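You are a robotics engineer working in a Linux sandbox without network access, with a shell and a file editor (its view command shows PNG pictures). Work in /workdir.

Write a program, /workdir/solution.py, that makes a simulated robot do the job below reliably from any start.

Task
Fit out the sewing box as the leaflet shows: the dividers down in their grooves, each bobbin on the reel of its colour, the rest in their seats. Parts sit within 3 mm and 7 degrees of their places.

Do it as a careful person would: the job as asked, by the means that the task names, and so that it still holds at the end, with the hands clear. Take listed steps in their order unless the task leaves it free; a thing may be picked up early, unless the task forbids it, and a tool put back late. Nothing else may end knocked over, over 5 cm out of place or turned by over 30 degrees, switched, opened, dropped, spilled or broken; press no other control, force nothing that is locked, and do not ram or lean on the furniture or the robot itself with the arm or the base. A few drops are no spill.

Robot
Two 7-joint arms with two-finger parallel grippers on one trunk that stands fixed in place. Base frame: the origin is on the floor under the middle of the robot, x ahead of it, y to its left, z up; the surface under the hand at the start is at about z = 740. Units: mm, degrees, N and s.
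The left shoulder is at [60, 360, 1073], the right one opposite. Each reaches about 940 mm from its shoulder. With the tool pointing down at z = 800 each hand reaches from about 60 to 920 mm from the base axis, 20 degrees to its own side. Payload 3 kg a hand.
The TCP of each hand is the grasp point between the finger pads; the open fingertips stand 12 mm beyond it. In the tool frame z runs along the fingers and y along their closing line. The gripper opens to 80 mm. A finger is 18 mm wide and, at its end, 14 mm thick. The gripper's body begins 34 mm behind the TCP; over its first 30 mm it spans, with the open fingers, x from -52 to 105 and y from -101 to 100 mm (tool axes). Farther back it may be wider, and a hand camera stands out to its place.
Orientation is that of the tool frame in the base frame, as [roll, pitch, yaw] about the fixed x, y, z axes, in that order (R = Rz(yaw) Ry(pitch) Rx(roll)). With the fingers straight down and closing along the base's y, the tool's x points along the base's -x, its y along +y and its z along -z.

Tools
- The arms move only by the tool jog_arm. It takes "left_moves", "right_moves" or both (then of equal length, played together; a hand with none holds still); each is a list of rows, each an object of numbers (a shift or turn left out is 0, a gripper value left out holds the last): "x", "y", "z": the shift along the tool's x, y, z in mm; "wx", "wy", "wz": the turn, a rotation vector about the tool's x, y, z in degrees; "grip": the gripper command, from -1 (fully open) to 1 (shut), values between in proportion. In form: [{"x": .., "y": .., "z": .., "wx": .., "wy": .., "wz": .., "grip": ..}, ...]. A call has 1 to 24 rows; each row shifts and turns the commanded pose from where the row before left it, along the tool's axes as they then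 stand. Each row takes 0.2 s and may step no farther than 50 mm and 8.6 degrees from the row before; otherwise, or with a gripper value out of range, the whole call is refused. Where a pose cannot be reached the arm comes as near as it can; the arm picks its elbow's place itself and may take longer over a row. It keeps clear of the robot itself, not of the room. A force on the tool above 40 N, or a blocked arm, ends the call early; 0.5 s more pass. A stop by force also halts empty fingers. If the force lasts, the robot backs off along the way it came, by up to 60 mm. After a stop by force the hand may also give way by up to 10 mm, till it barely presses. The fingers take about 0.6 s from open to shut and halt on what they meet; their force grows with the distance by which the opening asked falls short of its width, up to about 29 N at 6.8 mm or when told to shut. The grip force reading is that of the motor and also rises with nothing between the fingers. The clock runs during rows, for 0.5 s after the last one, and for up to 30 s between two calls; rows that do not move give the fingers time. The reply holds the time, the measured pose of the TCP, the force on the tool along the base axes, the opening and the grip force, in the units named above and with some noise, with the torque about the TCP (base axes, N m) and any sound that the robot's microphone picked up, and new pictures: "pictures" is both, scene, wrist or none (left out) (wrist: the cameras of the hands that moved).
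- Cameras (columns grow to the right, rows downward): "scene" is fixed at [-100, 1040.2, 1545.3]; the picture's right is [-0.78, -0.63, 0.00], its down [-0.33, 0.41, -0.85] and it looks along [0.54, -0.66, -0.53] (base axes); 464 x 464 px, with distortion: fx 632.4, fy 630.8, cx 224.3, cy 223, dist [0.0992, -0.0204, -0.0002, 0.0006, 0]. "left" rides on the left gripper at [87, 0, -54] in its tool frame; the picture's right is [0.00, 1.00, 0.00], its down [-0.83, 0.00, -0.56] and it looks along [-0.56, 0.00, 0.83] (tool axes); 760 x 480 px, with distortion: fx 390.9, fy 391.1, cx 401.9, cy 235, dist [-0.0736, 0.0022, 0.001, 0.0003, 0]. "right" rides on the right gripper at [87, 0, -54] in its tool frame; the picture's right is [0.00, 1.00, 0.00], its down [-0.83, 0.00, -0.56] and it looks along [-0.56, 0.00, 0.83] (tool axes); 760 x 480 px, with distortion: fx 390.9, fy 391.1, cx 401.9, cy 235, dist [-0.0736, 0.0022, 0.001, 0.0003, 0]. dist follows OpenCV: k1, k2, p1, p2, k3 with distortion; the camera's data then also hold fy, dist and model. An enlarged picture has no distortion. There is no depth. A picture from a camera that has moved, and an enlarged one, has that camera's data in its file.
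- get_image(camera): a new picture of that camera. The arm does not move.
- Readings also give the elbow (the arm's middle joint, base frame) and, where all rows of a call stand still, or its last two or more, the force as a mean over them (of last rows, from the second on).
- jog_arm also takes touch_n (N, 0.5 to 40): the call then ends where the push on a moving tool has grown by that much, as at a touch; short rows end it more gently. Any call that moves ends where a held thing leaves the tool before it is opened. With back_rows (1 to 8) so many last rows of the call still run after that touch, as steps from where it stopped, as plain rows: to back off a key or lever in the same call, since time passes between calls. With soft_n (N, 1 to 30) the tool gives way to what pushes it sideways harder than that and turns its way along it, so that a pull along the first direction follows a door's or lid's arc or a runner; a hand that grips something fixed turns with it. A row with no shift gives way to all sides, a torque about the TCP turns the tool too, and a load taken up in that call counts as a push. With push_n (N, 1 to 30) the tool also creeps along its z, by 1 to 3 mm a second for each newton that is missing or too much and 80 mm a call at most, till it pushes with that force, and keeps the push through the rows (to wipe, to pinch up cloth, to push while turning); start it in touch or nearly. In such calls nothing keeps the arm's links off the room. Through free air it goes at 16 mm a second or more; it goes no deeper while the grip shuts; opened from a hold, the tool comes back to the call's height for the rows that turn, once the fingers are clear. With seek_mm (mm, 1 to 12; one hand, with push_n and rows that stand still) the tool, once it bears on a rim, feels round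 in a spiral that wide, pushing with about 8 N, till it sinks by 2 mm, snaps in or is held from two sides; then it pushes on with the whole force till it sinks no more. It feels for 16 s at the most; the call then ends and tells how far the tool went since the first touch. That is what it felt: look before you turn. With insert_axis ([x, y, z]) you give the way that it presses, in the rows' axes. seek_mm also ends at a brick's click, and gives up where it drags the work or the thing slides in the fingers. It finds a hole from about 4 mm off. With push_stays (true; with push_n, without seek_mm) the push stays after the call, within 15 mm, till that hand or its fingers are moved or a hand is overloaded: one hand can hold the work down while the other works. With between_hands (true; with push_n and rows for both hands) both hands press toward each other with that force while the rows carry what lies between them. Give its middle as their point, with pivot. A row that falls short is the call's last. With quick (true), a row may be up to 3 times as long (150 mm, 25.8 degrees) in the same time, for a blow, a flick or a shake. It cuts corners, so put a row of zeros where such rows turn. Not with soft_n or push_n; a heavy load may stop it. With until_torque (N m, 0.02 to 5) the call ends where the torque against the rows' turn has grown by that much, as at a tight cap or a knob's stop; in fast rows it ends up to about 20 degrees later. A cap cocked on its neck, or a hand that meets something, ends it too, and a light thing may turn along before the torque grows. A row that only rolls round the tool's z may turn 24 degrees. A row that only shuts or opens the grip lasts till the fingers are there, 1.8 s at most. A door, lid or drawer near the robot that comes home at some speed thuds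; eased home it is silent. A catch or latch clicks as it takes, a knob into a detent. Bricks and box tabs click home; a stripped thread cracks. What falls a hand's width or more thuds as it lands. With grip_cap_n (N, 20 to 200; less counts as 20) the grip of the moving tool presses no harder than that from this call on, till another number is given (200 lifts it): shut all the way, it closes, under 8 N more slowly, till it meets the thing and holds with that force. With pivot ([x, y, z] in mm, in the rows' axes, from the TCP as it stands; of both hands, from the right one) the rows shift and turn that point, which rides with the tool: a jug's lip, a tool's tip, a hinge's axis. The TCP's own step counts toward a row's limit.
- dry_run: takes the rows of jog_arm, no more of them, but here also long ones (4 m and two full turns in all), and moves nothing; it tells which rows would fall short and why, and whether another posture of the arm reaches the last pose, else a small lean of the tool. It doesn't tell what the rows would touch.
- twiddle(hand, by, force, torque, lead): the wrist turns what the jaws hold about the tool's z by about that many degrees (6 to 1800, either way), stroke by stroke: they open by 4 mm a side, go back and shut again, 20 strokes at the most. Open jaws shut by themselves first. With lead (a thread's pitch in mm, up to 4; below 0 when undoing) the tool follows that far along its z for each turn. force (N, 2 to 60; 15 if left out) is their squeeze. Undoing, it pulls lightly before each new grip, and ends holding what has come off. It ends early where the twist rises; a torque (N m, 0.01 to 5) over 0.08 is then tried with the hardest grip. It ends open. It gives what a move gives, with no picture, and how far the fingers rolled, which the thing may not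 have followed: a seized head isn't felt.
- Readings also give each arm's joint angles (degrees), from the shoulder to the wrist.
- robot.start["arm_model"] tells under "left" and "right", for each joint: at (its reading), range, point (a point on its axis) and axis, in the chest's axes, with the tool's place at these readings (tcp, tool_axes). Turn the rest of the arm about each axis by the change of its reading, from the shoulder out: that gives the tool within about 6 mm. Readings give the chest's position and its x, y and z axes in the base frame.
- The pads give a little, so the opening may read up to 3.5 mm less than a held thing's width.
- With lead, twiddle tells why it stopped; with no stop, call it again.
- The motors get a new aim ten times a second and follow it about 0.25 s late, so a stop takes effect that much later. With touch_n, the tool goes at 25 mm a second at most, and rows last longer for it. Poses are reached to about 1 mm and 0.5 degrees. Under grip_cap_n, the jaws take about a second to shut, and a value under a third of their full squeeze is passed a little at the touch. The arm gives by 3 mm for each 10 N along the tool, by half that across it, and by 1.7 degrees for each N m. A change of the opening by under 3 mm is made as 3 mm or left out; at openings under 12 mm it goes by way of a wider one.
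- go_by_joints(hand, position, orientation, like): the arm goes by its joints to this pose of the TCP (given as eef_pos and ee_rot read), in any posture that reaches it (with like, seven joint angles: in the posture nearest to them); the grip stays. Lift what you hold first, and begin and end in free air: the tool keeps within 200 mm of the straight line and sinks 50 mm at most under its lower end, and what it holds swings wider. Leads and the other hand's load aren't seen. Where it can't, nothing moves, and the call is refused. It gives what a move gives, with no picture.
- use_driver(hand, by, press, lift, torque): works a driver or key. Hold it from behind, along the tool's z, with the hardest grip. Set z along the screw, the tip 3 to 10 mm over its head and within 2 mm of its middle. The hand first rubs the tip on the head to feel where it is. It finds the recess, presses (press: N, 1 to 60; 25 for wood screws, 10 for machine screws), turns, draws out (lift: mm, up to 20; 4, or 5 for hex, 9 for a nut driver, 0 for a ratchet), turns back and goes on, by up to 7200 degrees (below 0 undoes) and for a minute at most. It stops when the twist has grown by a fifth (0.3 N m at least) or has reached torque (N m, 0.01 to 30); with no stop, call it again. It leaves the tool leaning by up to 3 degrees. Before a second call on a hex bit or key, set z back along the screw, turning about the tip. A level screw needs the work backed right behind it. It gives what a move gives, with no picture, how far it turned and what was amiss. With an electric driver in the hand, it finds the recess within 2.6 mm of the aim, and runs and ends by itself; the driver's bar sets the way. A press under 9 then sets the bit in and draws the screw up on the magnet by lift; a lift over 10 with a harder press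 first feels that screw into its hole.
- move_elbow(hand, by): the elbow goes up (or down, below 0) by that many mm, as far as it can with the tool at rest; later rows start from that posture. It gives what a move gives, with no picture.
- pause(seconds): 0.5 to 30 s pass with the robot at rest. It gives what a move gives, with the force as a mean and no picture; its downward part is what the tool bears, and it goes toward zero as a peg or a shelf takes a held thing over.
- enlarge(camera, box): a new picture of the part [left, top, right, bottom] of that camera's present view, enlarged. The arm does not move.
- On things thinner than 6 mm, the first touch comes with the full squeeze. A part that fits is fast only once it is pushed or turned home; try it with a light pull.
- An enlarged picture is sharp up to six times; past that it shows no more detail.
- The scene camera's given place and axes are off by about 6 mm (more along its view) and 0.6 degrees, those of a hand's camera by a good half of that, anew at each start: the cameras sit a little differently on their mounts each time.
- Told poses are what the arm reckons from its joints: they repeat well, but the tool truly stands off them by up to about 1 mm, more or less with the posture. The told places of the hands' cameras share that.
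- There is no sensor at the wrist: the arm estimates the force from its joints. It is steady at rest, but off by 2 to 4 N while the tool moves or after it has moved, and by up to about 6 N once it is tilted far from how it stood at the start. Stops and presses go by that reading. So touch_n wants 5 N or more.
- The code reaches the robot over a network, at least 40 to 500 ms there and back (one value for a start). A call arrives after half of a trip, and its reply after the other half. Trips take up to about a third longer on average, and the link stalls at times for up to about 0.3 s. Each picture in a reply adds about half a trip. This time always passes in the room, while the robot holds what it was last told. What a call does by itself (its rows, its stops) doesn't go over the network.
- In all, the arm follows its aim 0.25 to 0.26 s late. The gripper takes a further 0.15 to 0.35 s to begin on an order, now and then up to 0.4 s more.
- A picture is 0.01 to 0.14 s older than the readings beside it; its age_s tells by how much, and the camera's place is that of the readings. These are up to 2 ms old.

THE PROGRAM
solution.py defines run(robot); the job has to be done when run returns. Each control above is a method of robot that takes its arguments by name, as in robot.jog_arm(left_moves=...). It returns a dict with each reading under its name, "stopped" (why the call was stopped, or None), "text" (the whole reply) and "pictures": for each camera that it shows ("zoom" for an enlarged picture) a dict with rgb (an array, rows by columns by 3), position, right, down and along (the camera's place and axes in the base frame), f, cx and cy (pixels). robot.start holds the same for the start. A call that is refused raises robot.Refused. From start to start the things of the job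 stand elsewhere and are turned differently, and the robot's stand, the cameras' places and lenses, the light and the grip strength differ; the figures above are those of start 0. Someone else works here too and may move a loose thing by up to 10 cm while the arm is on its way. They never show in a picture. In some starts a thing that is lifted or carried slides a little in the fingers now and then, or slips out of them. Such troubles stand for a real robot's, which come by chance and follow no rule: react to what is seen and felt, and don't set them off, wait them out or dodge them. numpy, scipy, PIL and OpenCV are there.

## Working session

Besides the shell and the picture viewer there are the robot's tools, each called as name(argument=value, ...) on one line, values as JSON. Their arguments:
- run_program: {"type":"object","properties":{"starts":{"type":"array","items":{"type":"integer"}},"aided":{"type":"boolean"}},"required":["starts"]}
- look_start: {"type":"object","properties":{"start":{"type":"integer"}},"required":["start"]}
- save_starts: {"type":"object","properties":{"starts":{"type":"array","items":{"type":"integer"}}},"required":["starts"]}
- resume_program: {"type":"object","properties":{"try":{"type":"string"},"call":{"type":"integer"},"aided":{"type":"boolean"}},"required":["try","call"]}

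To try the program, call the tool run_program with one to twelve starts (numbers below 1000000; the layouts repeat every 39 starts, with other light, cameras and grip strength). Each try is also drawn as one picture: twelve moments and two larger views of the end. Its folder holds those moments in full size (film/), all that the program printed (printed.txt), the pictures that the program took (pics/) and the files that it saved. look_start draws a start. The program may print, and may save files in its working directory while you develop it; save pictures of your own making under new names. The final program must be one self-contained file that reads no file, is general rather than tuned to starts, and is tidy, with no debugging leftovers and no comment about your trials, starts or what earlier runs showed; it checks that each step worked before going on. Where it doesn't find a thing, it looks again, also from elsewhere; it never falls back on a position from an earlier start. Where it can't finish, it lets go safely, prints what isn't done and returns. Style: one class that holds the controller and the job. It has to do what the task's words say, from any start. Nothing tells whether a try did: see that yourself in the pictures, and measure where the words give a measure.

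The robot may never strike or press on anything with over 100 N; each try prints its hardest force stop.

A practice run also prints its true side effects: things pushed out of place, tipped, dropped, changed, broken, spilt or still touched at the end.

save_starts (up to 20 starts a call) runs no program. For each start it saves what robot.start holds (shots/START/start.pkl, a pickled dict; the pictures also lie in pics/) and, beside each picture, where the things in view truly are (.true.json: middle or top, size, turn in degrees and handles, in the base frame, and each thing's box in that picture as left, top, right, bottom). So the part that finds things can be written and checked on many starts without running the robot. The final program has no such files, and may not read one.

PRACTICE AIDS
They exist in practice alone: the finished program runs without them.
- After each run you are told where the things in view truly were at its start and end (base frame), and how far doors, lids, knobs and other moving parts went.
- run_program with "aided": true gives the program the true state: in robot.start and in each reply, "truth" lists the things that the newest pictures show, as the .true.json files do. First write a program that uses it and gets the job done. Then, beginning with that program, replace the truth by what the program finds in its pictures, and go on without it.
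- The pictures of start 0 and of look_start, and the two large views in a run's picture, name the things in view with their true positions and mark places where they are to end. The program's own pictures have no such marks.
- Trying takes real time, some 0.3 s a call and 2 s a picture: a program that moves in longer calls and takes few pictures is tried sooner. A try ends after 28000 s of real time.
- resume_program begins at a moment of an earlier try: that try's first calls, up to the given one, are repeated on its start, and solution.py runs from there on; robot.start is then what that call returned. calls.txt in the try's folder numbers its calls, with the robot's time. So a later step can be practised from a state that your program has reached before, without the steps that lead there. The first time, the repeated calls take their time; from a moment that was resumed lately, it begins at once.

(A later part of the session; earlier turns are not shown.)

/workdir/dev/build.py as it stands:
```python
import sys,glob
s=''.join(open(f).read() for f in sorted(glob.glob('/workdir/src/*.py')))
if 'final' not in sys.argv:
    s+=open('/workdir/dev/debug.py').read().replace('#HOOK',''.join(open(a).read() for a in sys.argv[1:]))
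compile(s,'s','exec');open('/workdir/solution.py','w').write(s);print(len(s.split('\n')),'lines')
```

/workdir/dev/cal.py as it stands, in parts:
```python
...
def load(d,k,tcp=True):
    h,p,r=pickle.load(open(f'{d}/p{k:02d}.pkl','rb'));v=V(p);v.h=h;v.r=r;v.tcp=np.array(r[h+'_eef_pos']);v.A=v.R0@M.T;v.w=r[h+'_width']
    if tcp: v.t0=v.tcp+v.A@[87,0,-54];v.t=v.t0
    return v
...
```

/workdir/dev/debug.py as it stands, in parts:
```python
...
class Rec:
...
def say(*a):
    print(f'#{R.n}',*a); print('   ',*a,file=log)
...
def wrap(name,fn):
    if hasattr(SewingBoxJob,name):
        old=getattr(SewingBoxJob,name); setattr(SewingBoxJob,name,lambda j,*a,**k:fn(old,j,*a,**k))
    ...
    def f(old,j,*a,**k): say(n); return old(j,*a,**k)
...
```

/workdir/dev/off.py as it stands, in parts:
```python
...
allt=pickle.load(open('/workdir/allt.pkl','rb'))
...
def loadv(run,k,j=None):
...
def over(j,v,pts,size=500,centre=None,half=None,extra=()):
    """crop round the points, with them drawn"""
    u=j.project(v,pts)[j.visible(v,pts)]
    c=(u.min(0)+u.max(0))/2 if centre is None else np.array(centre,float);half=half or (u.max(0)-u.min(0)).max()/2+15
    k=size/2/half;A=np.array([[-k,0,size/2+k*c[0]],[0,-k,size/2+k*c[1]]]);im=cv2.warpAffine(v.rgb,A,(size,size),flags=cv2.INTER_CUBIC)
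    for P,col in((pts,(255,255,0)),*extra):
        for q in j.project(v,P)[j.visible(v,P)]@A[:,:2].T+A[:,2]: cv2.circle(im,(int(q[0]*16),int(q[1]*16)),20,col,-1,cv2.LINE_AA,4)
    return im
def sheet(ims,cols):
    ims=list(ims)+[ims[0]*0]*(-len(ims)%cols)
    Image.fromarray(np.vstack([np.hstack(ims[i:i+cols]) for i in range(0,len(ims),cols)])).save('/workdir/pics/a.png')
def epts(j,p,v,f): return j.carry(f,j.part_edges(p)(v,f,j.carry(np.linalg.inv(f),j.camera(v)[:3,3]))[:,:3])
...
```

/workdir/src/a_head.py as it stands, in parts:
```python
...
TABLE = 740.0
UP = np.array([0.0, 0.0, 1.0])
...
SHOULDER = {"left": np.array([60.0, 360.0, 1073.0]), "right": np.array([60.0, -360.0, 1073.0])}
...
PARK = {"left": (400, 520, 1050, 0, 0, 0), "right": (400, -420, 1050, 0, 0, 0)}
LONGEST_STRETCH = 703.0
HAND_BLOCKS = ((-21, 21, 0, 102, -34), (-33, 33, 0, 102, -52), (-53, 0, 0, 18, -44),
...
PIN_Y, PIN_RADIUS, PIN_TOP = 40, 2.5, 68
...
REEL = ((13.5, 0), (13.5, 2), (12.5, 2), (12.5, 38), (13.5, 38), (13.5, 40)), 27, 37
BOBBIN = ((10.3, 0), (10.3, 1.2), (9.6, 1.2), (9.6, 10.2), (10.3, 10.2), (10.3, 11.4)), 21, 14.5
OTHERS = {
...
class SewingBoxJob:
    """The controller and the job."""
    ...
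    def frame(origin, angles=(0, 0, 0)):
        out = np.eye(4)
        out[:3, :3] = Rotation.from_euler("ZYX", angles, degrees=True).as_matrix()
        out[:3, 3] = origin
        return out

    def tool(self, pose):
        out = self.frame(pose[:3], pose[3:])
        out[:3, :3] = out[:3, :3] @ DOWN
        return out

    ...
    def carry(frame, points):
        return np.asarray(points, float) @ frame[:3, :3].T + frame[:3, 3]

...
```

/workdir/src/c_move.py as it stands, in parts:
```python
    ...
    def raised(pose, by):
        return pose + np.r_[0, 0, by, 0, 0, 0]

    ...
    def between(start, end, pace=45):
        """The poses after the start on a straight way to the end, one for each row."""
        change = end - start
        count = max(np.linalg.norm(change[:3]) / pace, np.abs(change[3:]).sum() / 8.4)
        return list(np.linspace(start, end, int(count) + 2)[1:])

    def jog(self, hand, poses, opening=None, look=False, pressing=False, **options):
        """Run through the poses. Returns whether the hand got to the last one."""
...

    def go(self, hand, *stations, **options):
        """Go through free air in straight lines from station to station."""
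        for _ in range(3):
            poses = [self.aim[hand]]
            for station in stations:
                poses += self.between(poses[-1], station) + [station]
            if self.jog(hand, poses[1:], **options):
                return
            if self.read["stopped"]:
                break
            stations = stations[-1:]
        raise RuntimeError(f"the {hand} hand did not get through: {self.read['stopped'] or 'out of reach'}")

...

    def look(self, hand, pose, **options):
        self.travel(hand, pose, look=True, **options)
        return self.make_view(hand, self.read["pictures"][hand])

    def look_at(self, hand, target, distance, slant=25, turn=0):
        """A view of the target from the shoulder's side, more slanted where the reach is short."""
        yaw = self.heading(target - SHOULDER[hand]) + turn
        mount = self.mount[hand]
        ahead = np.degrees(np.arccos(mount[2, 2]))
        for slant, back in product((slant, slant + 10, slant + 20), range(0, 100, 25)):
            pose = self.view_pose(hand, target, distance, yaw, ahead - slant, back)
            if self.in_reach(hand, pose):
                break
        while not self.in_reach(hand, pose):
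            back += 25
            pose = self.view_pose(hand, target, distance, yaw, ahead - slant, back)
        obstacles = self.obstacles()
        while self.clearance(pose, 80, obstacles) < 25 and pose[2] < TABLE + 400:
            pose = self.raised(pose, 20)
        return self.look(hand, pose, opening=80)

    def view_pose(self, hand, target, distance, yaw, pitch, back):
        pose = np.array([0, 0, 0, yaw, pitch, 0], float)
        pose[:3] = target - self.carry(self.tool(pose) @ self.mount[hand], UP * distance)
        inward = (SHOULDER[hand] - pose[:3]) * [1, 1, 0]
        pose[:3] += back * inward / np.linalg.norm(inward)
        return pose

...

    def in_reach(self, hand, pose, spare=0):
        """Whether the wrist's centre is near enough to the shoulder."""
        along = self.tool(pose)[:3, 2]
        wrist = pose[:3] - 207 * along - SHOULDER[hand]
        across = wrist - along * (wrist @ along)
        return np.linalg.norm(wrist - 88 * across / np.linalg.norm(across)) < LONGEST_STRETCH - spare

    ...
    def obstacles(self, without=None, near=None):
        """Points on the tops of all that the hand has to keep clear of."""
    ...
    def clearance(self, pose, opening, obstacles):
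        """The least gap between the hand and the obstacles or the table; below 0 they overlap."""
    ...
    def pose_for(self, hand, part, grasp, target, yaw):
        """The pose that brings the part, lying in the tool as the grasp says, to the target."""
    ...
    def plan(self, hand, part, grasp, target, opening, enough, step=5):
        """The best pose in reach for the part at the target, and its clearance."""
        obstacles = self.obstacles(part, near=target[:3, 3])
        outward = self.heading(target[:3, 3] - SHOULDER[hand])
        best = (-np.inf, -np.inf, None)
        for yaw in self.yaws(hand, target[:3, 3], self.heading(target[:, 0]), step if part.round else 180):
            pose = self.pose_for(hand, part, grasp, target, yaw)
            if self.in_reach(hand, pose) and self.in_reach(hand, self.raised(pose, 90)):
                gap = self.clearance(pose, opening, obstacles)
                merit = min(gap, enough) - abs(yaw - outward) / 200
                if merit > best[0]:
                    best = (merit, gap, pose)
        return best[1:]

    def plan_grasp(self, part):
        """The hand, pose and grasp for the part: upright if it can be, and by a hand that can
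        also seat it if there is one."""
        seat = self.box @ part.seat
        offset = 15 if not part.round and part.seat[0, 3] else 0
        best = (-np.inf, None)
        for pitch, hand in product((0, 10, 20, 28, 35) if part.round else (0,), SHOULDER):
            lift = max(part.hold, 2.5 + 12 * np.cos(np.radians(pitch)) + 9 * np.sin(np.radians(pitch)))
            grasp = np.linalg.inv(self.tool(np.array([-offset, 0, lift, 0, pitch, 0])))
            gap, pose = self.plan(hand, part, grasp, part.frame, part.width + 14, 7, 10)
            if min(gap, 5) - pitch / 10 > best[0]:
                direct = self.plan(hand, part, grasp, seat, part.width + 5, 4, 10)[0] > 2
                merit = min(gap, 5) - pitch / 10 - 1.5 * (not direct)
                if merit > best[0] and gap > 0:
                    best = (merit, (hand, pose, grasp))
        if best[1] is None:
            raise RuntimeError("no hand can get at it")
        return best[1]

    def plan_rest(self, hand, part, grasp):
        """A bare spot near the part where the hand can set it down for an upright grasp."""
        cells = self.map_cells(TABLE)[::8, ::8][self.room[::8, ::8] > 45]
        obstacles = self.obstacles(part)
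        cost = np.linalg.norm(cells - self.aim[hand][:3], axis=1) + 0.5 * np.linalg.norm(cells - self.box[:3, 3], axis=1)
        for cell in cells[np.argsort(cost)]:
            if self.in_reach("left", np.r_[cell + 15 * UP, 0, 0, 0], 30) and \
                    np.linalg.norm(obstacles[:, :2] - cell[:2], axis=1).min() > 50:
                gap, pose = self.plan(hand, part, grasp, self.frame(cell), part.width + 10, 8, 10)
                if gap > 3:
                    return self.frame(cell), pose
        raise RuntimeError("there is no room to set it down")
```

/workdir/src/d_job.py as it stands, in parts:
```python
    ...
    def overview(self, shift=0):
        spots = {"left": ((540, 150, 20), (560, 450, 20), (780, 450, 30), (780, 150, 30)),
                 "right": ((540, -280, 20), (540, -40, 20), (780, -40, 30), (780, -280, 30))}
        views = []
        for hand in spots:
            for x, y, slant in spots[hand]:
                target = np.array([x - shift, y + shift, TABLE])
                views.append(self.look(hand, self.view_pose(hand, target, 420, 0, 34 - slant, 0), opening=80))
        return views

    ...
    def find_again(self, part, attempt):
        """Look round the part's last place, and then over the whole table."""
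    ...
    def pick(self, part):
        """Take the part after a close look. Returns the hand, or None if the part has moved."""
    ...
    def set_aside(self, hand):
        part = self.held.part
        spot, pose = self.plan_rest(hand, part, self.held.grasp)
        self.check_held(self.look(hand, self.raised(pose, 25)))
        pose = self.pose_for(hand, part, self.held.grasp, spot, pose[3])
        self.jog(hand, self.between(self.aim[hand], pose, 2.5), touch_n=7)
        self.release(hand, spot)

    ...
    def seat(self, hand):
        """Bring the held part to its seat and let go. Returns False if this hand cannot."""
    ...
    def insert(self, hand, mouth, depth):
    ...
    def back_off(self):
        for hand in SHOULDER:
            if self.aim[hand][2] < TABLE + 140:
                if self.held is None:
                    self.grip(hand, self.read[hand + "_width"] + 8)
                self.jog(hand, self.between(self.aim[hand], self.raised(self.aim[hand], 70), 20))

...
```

```bash
cd /workdir && echo S6; sed -n '/===== long/,/===== first/p' runs/013_start6/log.txt | cut -c1-170 | tail -22;  sed -n '/===== yellow reel/,$p' runs/013_start6/log.txt | cut -c1-170 | head -40; echo S1;  sed -n '/===== purple bobbin/,/===== thim/p' runs/013_start1/log.txt | cut -c1-170 | head -14
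```

```text
S6
#24 t95.5 l n11  p[683.2, 179.2, 849.4] r[180.0, -0.1, -177.0] F[-1.3, 2.4, 0.5] T[-0.2, -0.06, 0.01] w3.1  
      align check_held [0.45 0.06 0.   0.   0.   0.17] 0.86
      align check_box [-0.03  0.16  0.    0.    0.   -0.03] 0.88
#25 t97.0 l n2  p[682.9, 179.1, 807.6] r[-180.0, -0.1, -176.6] F[0.1, 2.5, -0.4] T[-0.23, 0.08, -0.06] w3.1  
#26 t102.1 l n21  p[682.8, 179.6, 800.8] r[-180.0, -0.1, -176.5] F[-0.8, 2.4, -0.7] T[-0.15, -0.05, -0.01] w3.1  
#27 t105.2 l n11 {'touch_n': 8} p[682.9, 179.4, 780.0] r[180.0, -0.1, -176.6] F[-0.8, -0.3, -0.5] T[0.09, -0.06, 0.02] w3.1  
      insert False from [ 0.33  0.27 29.19  0.    0.1   0.13] to [ 0.31 -0.03  1.59  0.    0.1   0.13]
    insert failed
#28 t106.6 l n3  p[682.9, 179.9, 849.8] r[180.0, -0.1, -176.5] F[-0.5, 0.2, -1.3] T[-0.04, -0.02, -0.07] w3.1  
      align check_held [-0.02  0.03  0.    0.    0.   -0.  ] 0.82
      align check_box [-0.34  0.1   0.    0.    0.    0.05] 0.88
#29 t108.1 l n2  p[683.4, 180.2, 807.7] r[-180.0, -0.1, -176.6] F[-0.5, 1.4, 0.6] T[-0.12, -0.09, -0.06] w3.1  
#30 t109.8 l n4  p[683.5, 179.3, 808.3] r[-180.0, -0.1, -176.6] F[-1.4, 3.3, 0.5] T[-0.18, -0.23, 0.0] w3.1  
#31 t111.4 l n4  p[682.9, 178.6, 808.0] r[-180.0, -0.1, -176.6] F[0.0, 2.8, -0.2] T[-0.23, -0.09, 0.0] w3.1  
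#32 t113.1 l n4  p[682.9, 178.7, 808.1] r[-180.0, -0.1, -176.6] F[-1.4, 2.0, 0.5] T[-0.21, -0.2, 0.08] w3.1  
#33 t114.8 l n4  p[683.4, 179.8, 807.8] r[-180.0, -0.1, -176.6] F[-1.3, 1.0, -0.8] T[-0.13, -0.14, 0.05] w3.1  
#34 t119.8 l n21  p[683.1, 179.8, 800.6] r[-180.0, -0.1, -176.6] F[-1.8, -0.4, -0.5] T[0.13, -0.15, 0.03] w3.1  
#35 t122.9 l n11 {'touch_n': 8} p[682.8, 179.7, 779.4] r[180.0, -0.1, -176.5] F[-0.8, 0.5, 0.4] T[-0.02, -0.05, 0.02] w3.1  
      insert True from [-0.56 -0.32 29.39  0.    0.1   0.08] to [ 0.04 -0.25  0.99  0.    0.1   0.18]
#36 t124.4 l n1  p[682.9, 179.7, 779.5] r[180.0, -0.1, -176.6] F[-0.9, 0.5, 0.5] T[-0.03, -0.06, 0.03] w12.0  
#37 t125.8 l n3  p[682.7, 179.7, 839.5] r[180.0, -0.1, -176.6] F[-1.8, 0.5, -0.6] T[0.02, -0.2, -0.02] w12.0  
===== first short divider 37
===== yellow reel 72
      plan yellow reel left [ 865.91  120.95  777.   -200.     20.      0.  ]
#73 t217.7 l n24  p[856.8, 123.5, 838.9] r[179.9, -17.9, 2.5] F[-2.0, 2.7, -0.1] T[-0.2, -0.43, -0.19] w41.3  
#74 t219.7 l n6  p[866.1, 121.2, 837.1] r[-179.8, -20.1, -19.9] F[-1.8, -0.3, -0.3] T[0.12, -0.37, -0.05] w41.3  
      align pinpoint [0.16 0.26 0.   0.   0.   0.  ] 0.97
#75 t221.2 l n2  p[863.1, 121.3, 822.3] r[-179.8, -20.1, -19.9] F[-3.1, 1.7, -0.1] T[-0.15, -0.47, -0.14] w41.3  
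#76 t224.3 l n11 {'touch_n': 8} p[863.9, 121.4, 777.4] r[-179.8, -20.1, -19.9] F[-0.3, 1.8, 0.2] T[-0.02, -0.14, -0.08] w41.3  
#77 t225.8 l n1  p[864.0, 121.4, 777.7] r[179.8, -19.8, -19.7] F[0.1, 1.6, 0.3] T[-0.05, -0.11, -0.08] w25.9  
#78 t227.2 l n2  p[863.6, 121.5, 822.8] r[179.8, -19.7, -19.7] F[-0.9, 1.8, -0.1] T[-0.05, -0.16, -0.2] w25.9  
#79 t231.4 l n24  p[804.6, 132.3, 859.9] r[179.6, -19.9, 94.7] F[-1.9, 1.6, 0.0] T[-0.04, -0.27, -0.09] w25.9  
#80 t232.5 l n14  p[799.9, 134.0, 860.7] r[179.9, -19.7, 98.5] F[-1.8, 1.7, -0.8] T[0.03, -0.24, -0.1] w25.9  
#81 t233.8 l n13  p[797.3, 134.5, 859.7] r[179.8, -19.7, 101.3] F[-1.5, -0.4, -1.7] T[0.19, -0.03, -0.14] w25.9  
#82 t235.7 l n4  p[794.9, 135.1, 920.6] r[179.9, -19.7, 101.2] F[-2.9, 1.5, -1.7] T[0.0, -0.43, -0.25] w25.9  
    find_again
#83 t239.5 l n11  p[755.6, 170.8, 982.0] r[-179.9, -14.4, 138.5] F[-0.7, -0.2, 0.4] T[0.08, -0.11, -0.06] w79.7  ['heard: thud']
      !  ['heard: thud']
#84 t242.8 l n11  p[747.2, 135.8, 981.9] r[-179.7, -14.3, -171.6] F[-2.4, 1.5, -2.1] T[-0.13, -0.06, 0.1] w79.7  
      plan yellow reel right [880.72 -91.01 777.   180.    35.     0.  ]
#85 t247.5 l n17  p[399.6, 519.3, 1049.7] r[-179.9, -0.2, -180.0] F[-1.1, 0.8, -2.4] T[-0.15, -0.11, 0.01] w79.7  
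#86 t253.6 r n24  p[806.2, -141.1, 889.0] r[180.0, -29.5, -27.3] F[-0.5, -0.8, 1.5] T[0.16, 0.01, 0.04] w41.0  
#87 t255.9 r n7  p[880.3, -91.2, 836.6] r[-179.8, -34.9, -0.1] F[-0.5, -0.2, 2.0] T[0.2, 0.24, -0.21] w41.0  
      align pinpoint [-0.08 -0.34  0.    0.    0.    0.  ] 0.32
      plan yellow reel right [887.39 -91.34 777.   190.    35.     0.  ]
#88 t258.4 r n7  p[887.1, -91.1, 836.6] r[179.8, -34.9, 9.9] F[0.2, -0.1, -0.5] T[0.32, 0.15, 0.05] w41.0  
      align pinpoint [ 1.12 -0.36  0.    0.    0.    0.  ] 0.3
#89 t260.0 r n2  p[888.0, -88.8, 822.5] r[179.8, -34.9, 9.9] F[-0.3, -0.2, 1.5] T[0.11, 0.13, 0.04] w41.0  
#90 t263.2 r n11 {'touch_n': 8} p[889.0, -88.5, 782.5] r[179.7, -35.2, 10.0] F[-0.7, 0.4, 2.2] T[0.16, 0.07, -0.3] w41.0 row 11 (right hand): touch 
#91 t264.8 r n4  p[888.7, -88.4, 851.5] r[179.7, -35.1, 10.0] F[0.1, 1.5, 1.5] T[-0.09, 0.34, -0.18] w41.0  
    find_again
#92 t268.2 r n24  p[854.1, -87.5, 893.7] r[179.9, -26.4, -46.5] F[0.0, -0.4, 2.3] T[0.17, 0.13, -0.01] w79.9  
#93 t269.3 r n21  p[851.8, -87.6, 894.0] r[179.9, -26.4, -48.0] F[-0.4, 0.8, 0.2] T[0.06, 0.02, -0.04] w79.9  
#94 t270.7 r n21  p[850.2, -88.5, 895.5] r[-179.9, -26.0, -49.4] F[-0.1, 0.9, 0.2] T[-0.04, 0.05, -0.08] w79.9  
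    find_again
#95 t272.4 r n24  p[847.9, -88.7, 896.5] r[-180.0, -26.1, -50.9] F[-0.2, -0.3, 0.0] T[0.1, 0.01, -0.02] w79.9  
#96 t273.6 r n20  p[846.8, -89.5, 896.2] r[-179.8, -25.6, -51.9] F[-0.3, 0.1, -0.5] T[0.03, -0.03, -0.03] w79.9  
#97 t274.9 r n20  p[845.4, -89.4, 897.4] r[-179.8, -25.6, -52.9] F[-0.4, -0.5, -0.7] T[0.04, -0.06, -0.07] w79.9  
    yellow reel False 63 s
#98 t276.4 l n2  p[399.7, 519.4, 1049.6] r[-179.9, -0.2, -180.0] F[-2.4, 1.4, 1.0] T[-0.18, -0.18, -0.04] w79.7  
#99 t282.3 r n24  p[399.2, -419.7, 1049.6] r[-180.0, -0.2, 179.8] F[-0.8, -0.7, 0.2] T[0.13, 0.08, -0.15] w79.9  
    end 282.3 cpu 19
S1
===== purple bobbin 148
      plan purple bobbin left [711.02  78.01 754.5  -20.    -0.     0.  ]
#149 t363.5 l n13  p[710.6, 77.6, 813.8] r[-179.8, -0.1, 159.7] F[0.0, 0.3, 1.3] T[-0.16, -0.13, 0.11] w34.7  
      align pinpoint [-0.44 -0.11  0.    0.    0.    0.  ] 0.95
#150 t364.6 l n2  p[709.9, 78.7, 799.0] r[-179.8, -0.1, 159.7] F[0.0, -0.4, 1.4] T[-0.11, -0.12, -0.1] w34.7  
#151 t367.2 l n10 {'touch_n': 8} p[709.8, 77.7, 753.7] r[179.9, 0.0, 160.1] F[-0.4, -0.3, 2.2] T[-0.07, -0.2, 0.09] w34.7  
#152 t368.6 l n1  p[709.8, 77.8, 753.7] r[179.9, 0.0, 160.1] F[-0.6, -0.2, 2.1] T[-0.08, -0.21, 0.07] w0.0  
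#153 t370.4 l n1  p[709.8, 77.8, 753.8] r[179.9, 0.0, 160.1] F[-0.6, -0.3, 2.2] T[-0.07, -0.21, 0.08] w8.1  
#154 t371.8 l n4  p[709.8, 78.2, 823.7] r[179.9, 0.1, 160.0] F[-1.0, -0.6, -1.5] T[0.06, -0.14, -0.04] w8.1  
    find_again
#155 t374.6 l n11  p[680.0, 114.1, 986.2] r[-179.9, -14.8, 131.8] F[0.3, 0.5, 0.3] T[-0.21, 0.0, 0.17] w79.8  
#156 t377.4 l n11  p[663.4, 78.0, 986.4] r[179.9, -14.8, -178.3] F[0.3, 0.6, 0.3] T[-0.14, -0.23, 0.18] w79.8  
      plan purple bobbin left [741.91   7.37 754.5  -30.    -0.     0.  ]
#157 t381.1 l n11  p[741.3, 7.8, 814.0] r[180.0, -0.4, 149.8] F[-0.9, -0.3, 1.1] T[-0.27, -0.2, 0.08] w35.3  
```

```bash
cd /workdir && python3 - <<'E'
import sys;sys.path.insert(0,'/workdir/dev')
from off import *
o=[]
for run,k in(('013_start4',25),('013_start4',35),('013_start4',44),('013_start6',24)):
    j,v=loadv(run,k);p=j.held.part;f=v.tool@j.held.grasp
    T=[t for t in j.read['truth'] if 'long' in str(t)]
    print(T, f[:3,3]+13*UP)
    o.append(over(j,v,epts(j,p,v,f),700,(400,240),240))
sheet(o,2)
E
```

```text
[{'name': 'long divider', 'centre': [648.0, 210.0, 832.0], 'size': [269.0, 4.0, 26.0], 'yaw': 3.0, 'tilt': 0, 'foot_top_z': [819.0, 846.0]}] [646.3  210.26 834.8 ]
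[{'name': 'long divider', 'centre': [649.0, 210.0, 834.0], 'size': [269.0, 4.0, 26.0], 'yaw': 3.0, 'tilt': 5, 'foot_top_z': [810.0, 858.0]}] [645.08 210.58 835.21]
[{'name': 'long divider', 'centre': [650.0, 211.0, 834.0], 'size': [269.0, 4.0, 26.0], 'yaw': 3.0, 'tilt': 5, 'foot_top_z': [809.0, 860.0]}] [646.78 211.18 835.5 ]
[{'name': 'long divider', 'centre': [684.0, 179.0, 836.0], 'size': [269.0, 4.0, 26.0], 'yaw': 3.0, 'tilt': 0, 'foot_top_z': [823.0, 849.0]}] [683.4  179.19 836.  ]
```

View /workdir/pics/a.png

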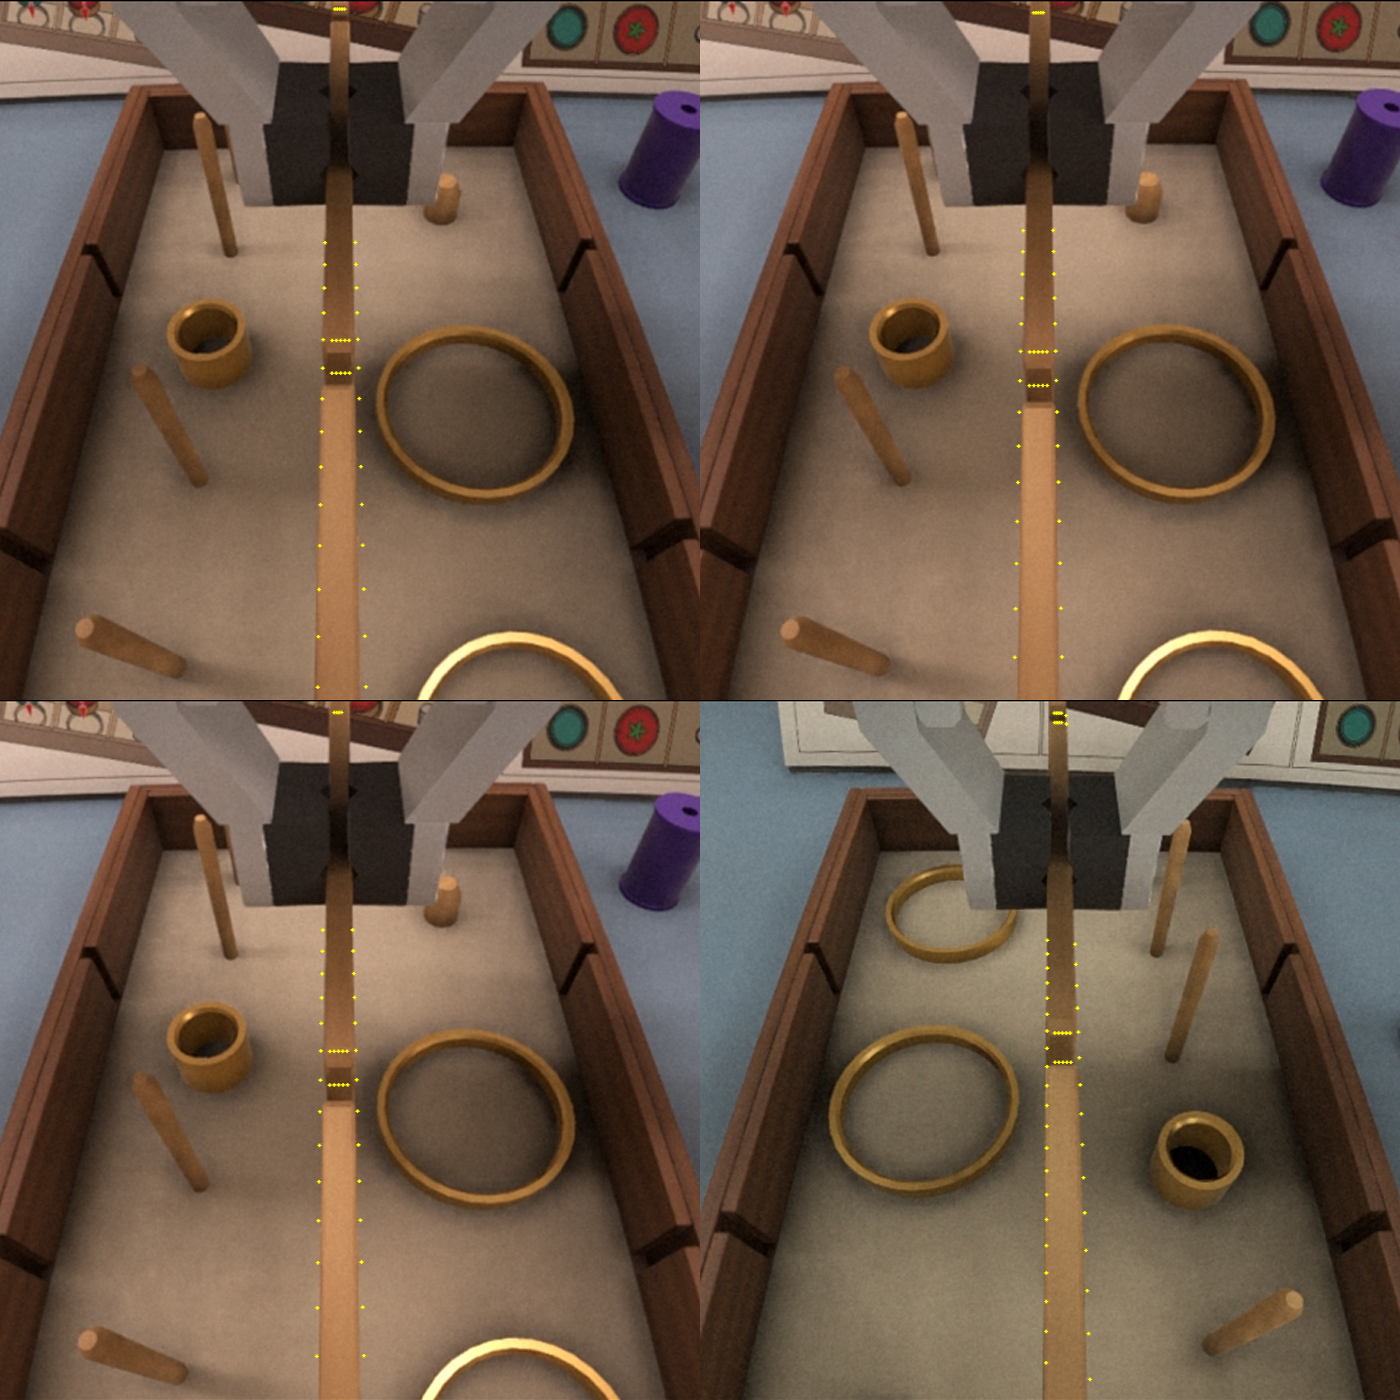

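View /workdir/runs/013_start2/film.png

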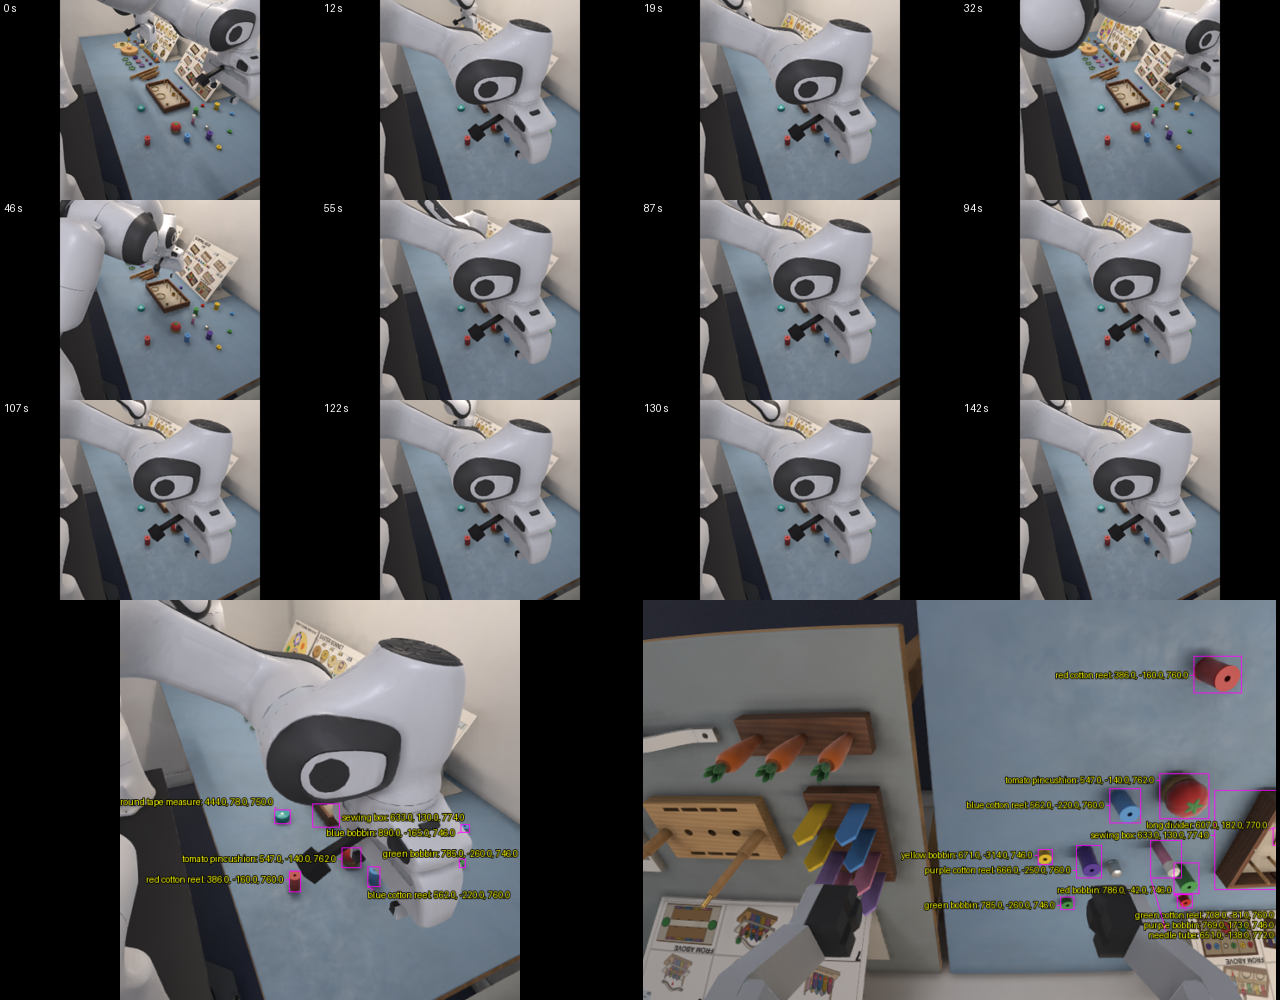

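```bash
cd /workdir
python3 - <<'E'
import sys;sys.path.insert(0,'/workdir/dev')
from off import *
j,v=loadv('013_start5',143);p=j.P['blue bobbin'];print(p.frame[:3,3])
obs=j.obstacles(p,p.frame[:3,3]);d=np.linalg.norm(obs[:,:2]-p.frame[:2,3],axis=1);print(obs[np.argsort(d)[:5]]-p.frame[:3,3])
for pitch in(20,28,35,42,50):
    lift=max(p.hold,2.5+12*np.cos(np.radians(pitch))+9*np.sin(np.radians(pitch)))
    g=np.linalg.inv(j.tool(np.array([0,0,lift,0,pitch,0])))
    print(pitch,lift,[(int(y),int(j.in_reach('right',q)),int(j.in_reach('right',j.raised(q,90))),round(j.clearance(q,35,obs),1)) for y in range(150,240,15) for q in[j.pose_for('right',p,g,p.frame,y)]])
j,v=loadv('013_start5',5);j2,_=loadv('013_start5',143)
ims=[]
for k in(4,5,143): ims.append(np.ascontiguousarray(loadv('013_start5',k)[1].rgb[::-1,::-1]))
t=(j2.table*120+(j2.room>0)*100).astype(np.uint8)[::-1,::-1];t=cv2.resize(t,(760,480),interpolation=0);ims.append(np.dstack([t]*3))
sheet(ims,2)
E
```

```text
Traceback (most recent call last):
  File "<stdin>", line 3, in <module>
  File "/workdir/dev/off.py", line 13, in loadv
    h,p,r,st=pickle.load(open(f'/workdir/runs/{run}/v{k:03d}.pkl','rb'));p['rgb']=cv2.imdecode(p['rgb'],1)
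                         ~~~~^^^^^^^^^^^^^^^^^^^^^^^^^^^^^^^^^^^^^^^^^^
FileNotFoundError: [Errno 2] No such file or directory: '/workdir/runs/013_start5/v143.pkl'
```

View /workdir/pics/a.png

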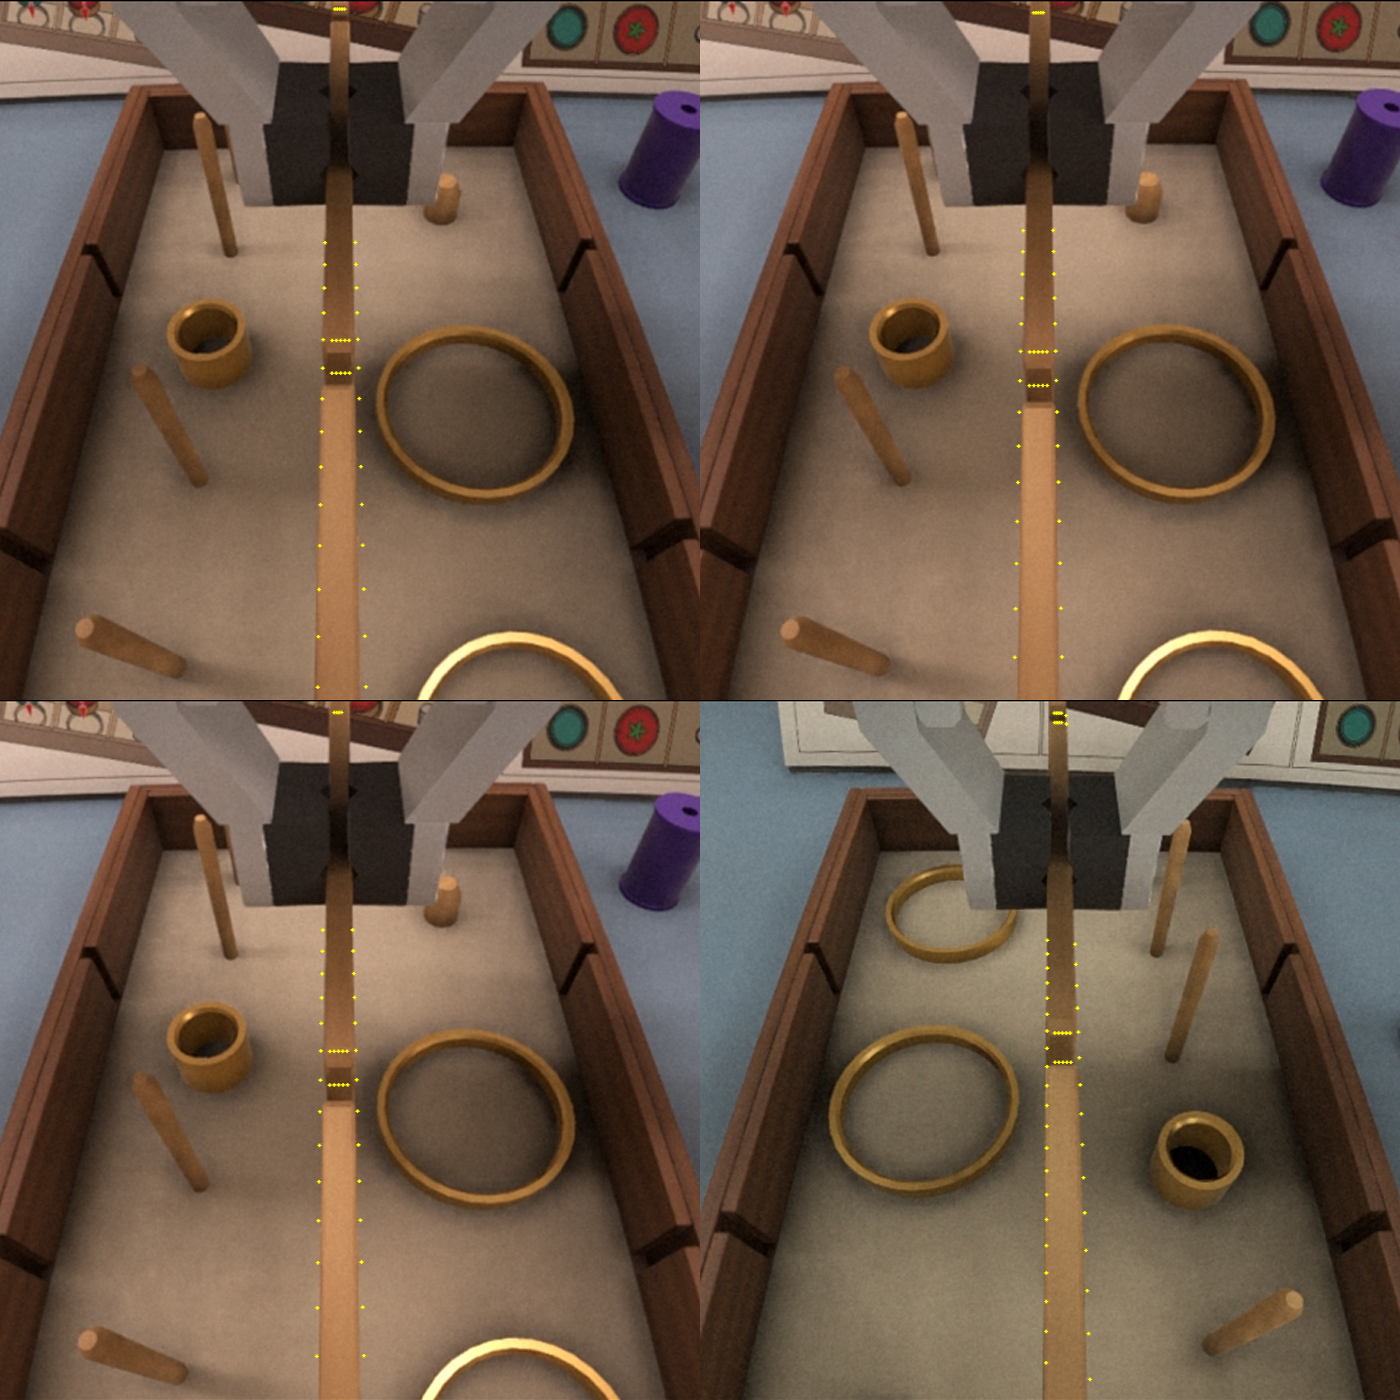

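```bash
cd /workdir && python3 - <<'E'
import sys;sys.path.insert(0,'/workdir/dev')
from off import *
j,v=loadv('013_start5',145);p=j.P['blue bobbin'];print(p.frame[:3,3])
obs=j.obstacles(p,p.frame[:3,3]);d=np.linalg.norm(obs[:,:2]-p.frame[:2,3],axis=1);print(obs[np.argsort(d)[:5]]-p.frame[:3,3])
for pitch in(20,28,35,42,50):
    lift=max(p.hold,2.5+12*np.cos(np.radians(pitch))+9*np.sin(np.radians(pitch)))
    g=np.linalg.inv(j.tool(np.array([0,0,lift,0,pitch,0])))
    print(pitch,round(lift,1),[(int(y),int(j.in_reach('right',q)),int(j.in_reach('right',j.raised(q,90))),round(float(j.clearance(q,35,obs)),1)) for y in range(150,240,15) for q in[j.pose_for('right',p,g,p.frame,y)]])
ims=[np.ascontiguousarray(v.rgb[::-1,::-1])]
t=(j.table*120+(j.room>0)*100).astype(np.uint8)[::-1,::-1];t=cv2.resize(t,(760,480),interpolation=0);ims.append(np.dstack([t]*3))
sheet(ims,2)
E
```

```text
[893.24 -96.54 740.  ]
[[-18.5  -86.55   2.  ]
 [-18.5  -86.55  10.73]
 [-20.37 -86.13  15.09]
 [-20.37 -86.13   4.91]
 [-16.67 -87.12   6.36]]
20 16.9 [(150, 0, 0, 7.5), (165, 0, 0, 7.5), (180, 0, 0, 7.5), (195, 0, 0, 7.5), (210, 0, 0, 7.5), (225, 0, 0, 7.5)]
28 17.3 [(150, 0, 0, 7.5), (165, 0, 0, 7.5), (180, 0, 0, 7.5), (195, 0, 0, 7.5), (210, 0, 0, 7.5), (225, 0, 0, 7.5)]
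35 17.5 [(150, 0, 0, 7.5), (165, 0, 0, 7.5), (180, 0, 1, 7.5), (195, 0, 1, 7.5), (210, 0, 1, 7.5), (225, 0, 1, 7.5)]
42 17.4 [(150, 0, 0, 7.5), (165, 0, 1, 7.5), (180, 0, 1, 7.5), (195, 0, 1, 7.5), (210, 0, 1, 7.5), (225, 0, 1, 7.5)]
50 17.1 [(150, 0, 0, 7.5), (165, 0, 1, 7.5), (180, 0, 1, 3.0), (195, 0, 1, 2.9), (210, 0, 1, 5.3), (225, 0, 1, 7.5)]
```

```bash
cd /workdir && python3 - <<'E'
import sys;sys.path.insert(0,'/workdir/dev')
from off import *
print(type(allt),str(allt[0])[:300])
st=pickle.load(open('shots/0/start.pkl','rb'));am=st['arm_model']['right']
print(am)
out=[]
for s in range(39):
    T=allt[s]; T=T.values() if isinstance(T,dict) else T
    for t in T:
        c=np.array(t['centre']);d=min(np.linalg.norm((c-SHOULDER[h])[:2]) for h in SHOULDER)
        if d>835: out.append((round(d),s,t['name'],c[:2].tolist()))
for o in sorted(out)[::-1]: print(o)
E
```

```text
<class 'dict'> {'sewing box': {'name': 'sewing box', 'centre': [471.0, 194.0, 774.0], 'size': [280.0, 170.0, 68.0], 'yaw': -35.0, 'tilt': 0, 'foot_top_z': [740.0, 808.0], 'box': [642, -36, 820, 178]}, 'long divider': {'name': 'long divider', 'centre': [693.0, 483.0, 759.0], 'size': [269.0, 4.0, 26.0], 'yaw': 4.0, 
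{'at': [16.41, 2.48, 4.72, 120.83, -0.25, 56.7, 21.27], 'range': [[-164.0, 164.0], [-99.0, 99.0], [-164.0, 164.0], [6.0, 174.0], [-164.0, 164.0], [-33.0, 179.0], [-209.0, 119.0]], 'point': [[60.0, -360.0, 0.0], [60.0, -360.0, 0.0], [73.1, -356.1, 315.7], [150.0, -326.4, 312.1], [491.4, -193.9, 170.3], [491.4, -193.9, 170.3], [573.4, -162.0, 63.3]], 'axis': [[0.0, 0.0, 1.0], [-0.2826, 0.9593, 0.0], [0.0415, 0.0122, 0.9991], [-0.3605, 0.9328, 0.0036], [0.7789, 0.3031, -0.549], [-0.3628, 0.9319, -0.0001], [0.0, -0.0001, -1.0]], 'slides': [False, False, False, False, False, False, False], 'tcp': [573.4, -162.0, -36.7], 'tool_axes': [[-1.0, 0.0, 0.0], [0.0, 1.0, -0.0001], [0.0, -0.0001, -1.0]]}
(894, 14, 'blue cotton reel', [927.0, -141.0])
(885, 17, 'round tape measure', [928.0, -189.0])
(879, 8, 'yellow cotton reel', [914.0, -152.0])
(873, 5, 'blue bobbin', [892.0, -96.0])
(872, 23, 'red cotton reel', [866.0, -28.0])
(869, 6, 'blue cotton reel', [906.0, -163.0])
(857, 27, 'purple bobbin', [841.0, -7.0])
(856, 34, 'red cotton reel', [842.0, 13.0])
(855, 12, 'yellow bobbin', [887.0, -142.0])
(853, 2, 'blue bobbin', [890.0, -165.0])
(842, 38, 'green bobbin', [884.0, -189.0])
(842, 16, 'green bobbin', [860.0, -97.0])
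(839, 36, 'green bobbin', [870.0, -141.0])
(838, 24, 'yellow cotton reel', [874.0, -162.0])
(838, 6, 'yellow cotton reel', [863.0, 122.0])
```

```bash
cd /workdir && python3 - <<'E'
p='src/c_move.py';s=open(p).read()
a=s.index("    def go(self");b=s.index("    def look(self")
s=s[:a]+'''    def go(self, hand, *legs, **options):
        """Go through free air, with a short halt after each leg: a pose or a list of poses."""
        poses = [self.aim[hand]]
        for leg in legs:
            for pose in np.atleast_2d(leg):
                poses += self.between(poses[-1], pose)
            poses.append(poses[-1])
        if not self.jog(hand, poses[1:], **options):
            raise RuntimeError(f"the {hand} hand did not get through: {self.read['stopped'] or 'out of reach'}")

    def travel(self, hand, goal, **options):
        """Rise, cross over everything and come down at the goal; the other hand waits aside."""
        other = "left" if hand == "right" else "right"
        if np.abs(self.aim[other] - PARK[other]).max() > 20 and np.any(goal != PARK[hand]):
            self.travel(other, np.array(PARK[other], float))
        start = self.aim[hand]
        legs = []
        if np.linalg.norm((goal - start)[:2]) > 15 or np.abs(goal - start)[3:].max() > 6:
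            hanging = 12 if self.held is None else self.held.part.hold + 3
            obstacles = self.obstacles(self.held and self.held.part)
            for z in TABLE + PIN_TOP + hanging + np.arange(12, 300, 20):
                ends = [self.raised(pose, max(z - pose[2], 0)) for pose in (start, goal)]
                legs = [ends[0], [self.drawn_in(hand, pose) for pose in self.between(*ends, 35)] + ends[1:]]
                if all(self.clearance(pose, 80, obstacles) > 12 for pose in legs[1]):
                    break
        self.go(hand, *legs, goal, **options)

    def drawn_in(self, hand, pose):
        """The pose, moved toward the shoulder until it is in easy reach."""
        inward = (SHOULDER[hand] - pose[:3]) * [1, 1, 0]
        while self.spare_reach(hand, pose) < 12:
            pose = pose + np.r_[3 * inward / np.linalg.norm(inward), 0, 0, 0]
        return pose

'''+s[b:]
a=s.index("        mount = self.mount[hand]\n        ahead");b=s.index("        obstacles = self.obstacles()\n        while")
s=s[:a]+'''        ahead = np.degrees(np.arccos(self.mount[hand][2, 2]))
        for slant in (slant, slant + 10, slant + 20):
            pose = self.view_pose(hand, target, distance, yaw, ahead - slant)
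            if self.spare_reach(hand, pose) > -60:
                break
        pose = self.drawn_in(hand, pose)
'''+s[b:]
s=s.replace('''yaw, pitch, back):''','''yaw, pitch):''').replace('''        inward = (SHOULDER[hand] - pose[:3]) * [1, 1, 0]
        pose[:3] += back * inward / np.linalg.norm(inward)
        return pose''','''        return pose''')
s=s.replace('''    def in_reach(self, hand, pose, spare=0):
        """Whether the wrist's centre is near enough to the shoulder."""''','''    def spare_reach(self, hand, pose):
        """How much farther from the shoulder the wrist's centre could be."""''')
s=s.replace("return np.linalg.norm(wrist - 88 * across / np.linalg.norm(across)) < LONGEST_STRETCH - spare","return LONGEST_STRETCH - np.linalg.norm(wrist - 88 * across / np.linalg.norm(across))")
s=s.replace('''            if self.in_reach(hand, pose) and self.in_reach(hand, self.raised(pose, 90)):
                gap = self.clearance(pose, opening, obstacles)
''','''            spare = min(self.spare_reach(hand, pose), self.spare_reach(hand, self.raised(pose, 90)))
            if spare > 0:
                gap = min(self.clearance(pose, opening, obstacles), 1 + spare / 3)
''')
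s=s.replace("(0, 10, 20, 28, 35) if","(0, 10, 20, 30, 38, 46) if")
s=s.replace("np.array([-offset, 0, lift, 0, pitch, 0])","np.array([-offset + 5 * (pitch > 40), 0, lift, 0, pitch, 0])")
s=s.replace('''self.in_reach("left", np.r_[cell + 15 * UP, 0, 0, 0], 30)''','''self.spare_reach("left", np.r_[cell + 15 * UP, 0, 0, 0]) > 40''')
s=s.replace("34 - slant, 0)","34 - slant)")
open(p,'w').write(s)
p='src/a_head.py';s=open(p).read()
s=s.replace("LONGEST_STRETCH = 703.0","LONGEST_STRETCH = 715.0")
s=s.replace("BOBBIN = ((10.3, 0), (10.3, 1.2), (9.6, 1.2), (9.6, 10.2), (10.3, 10.2), (10.3, 11.4)), 21, 14.5","BOBBIN = ((10.3, 0), (10.3, 1.2), (9.6, 1.2), (9.6, 10.5), (10.3, 10.5), (10.3, 11.7)), 21, 14.5")
open(p,'w').write(s)
E
cat > dev/h_stat.py <<'E'
def truth_of(j,p,near):
    key=p.name.replace('first ','').replace('second ','').split()
    c=[t for t in j.read.get('truth') or [] if all(k in t['name'] for k in key)]
    return min(c,key=lambda t:np.linalg.norm(t['centre']-near),default=None)
def w_held(old,j,v):
    p=j.held.part;f=v.tool@j.held.grasp;h=(p.points[:,2].max()/2)*UP;mid=j.carry(f,h);t=truth_of(j,p,mid)
    if t:
        d=v.tool[:3,:3].T@(t['centre']-mid)
        print('      true',d,t['tilt'],file=log)
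        if np.linalg.norm(d)>2.2 or t['tilt']>1:
            say('SLID',p.name,d.round(1),t['tilt']);j.held.grasp[2,3]+=d[2]
    old(j,v)
wrap('check_held',w_held)
def fit(j,p):
    if R.__dict__.get('quit'): return False
    for attempt in range(4):
        try:
            if p.frame is None or attempt and lost: j.find_again(p,attempt)
            hand=j.pick(p);lost=hand is None
            if hand:
                if j.seat(hand): return True
                if not p.round: return False
                j.set_aside(hand)
        except RuntimeError as e:
            say(p.name,e);lost=True
            if j.held: return False
            if 'slipped' in str(e):
                hand=min(SHOULDER,key=lambda h:j.aim[h][2]);at=j.aim[hand].copy();say('from',p.frame[:2,3].round(),'at',at.round());j.back_off();p.frame=None
                for turn in(-40,40):
                    j.look_at(hand,np.r_[at[:2],TABLE],300,20,turn);t=truth_of(j,p,at[:3])
                    if t: say({k:t[k] for k in('centre','yaw','tilt')})
                return p.round
            j.back_off()
    return False
SewingBoxJob.fit=fit;wrap('fit',w_fit)
E
python3 dev/build.py dev/h_stat.py; python3 - <<'E'
import sys;sys.path.insert(0,'/workdir/dev')
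from off import *
j,v=loadv('013_start5',145)
for n,c in(('blue bobbin',(892,-96)),('blue reel',(927,-141)),('tape measure',(928,-189)),('yellow reel',(914,-152)),('red reel',(866,-28))):
    for p in j.parts: p.frame=None
    p=j.P[n];p.frame=j.frame((*c,TABLE))
    try: h,pose,g=j.plan_grasp(p);print(n,h,pose,j.spare_reach(h,pose))
    except Exception as e: print(n,e)
E
```

```text
1064 lines
blue bobbin right [887.08 -96.87 757.31 190.    46.     0.  ] 16.22523892567142
blue reel right [ 922.08 -141.87  777.    190.     46.      0.  ] 2.360432666751535
tape measure right [ 923.08 -189.87  760.    190.     46.      0.  ] 6.1304654301226265
yellow reel right [ 909.08 -152.87  777.    190.     46.      0.  ] 16.91700811059502
red reel right [866. -28. 777. 200.  38.   0.] 14.595563976479411
```

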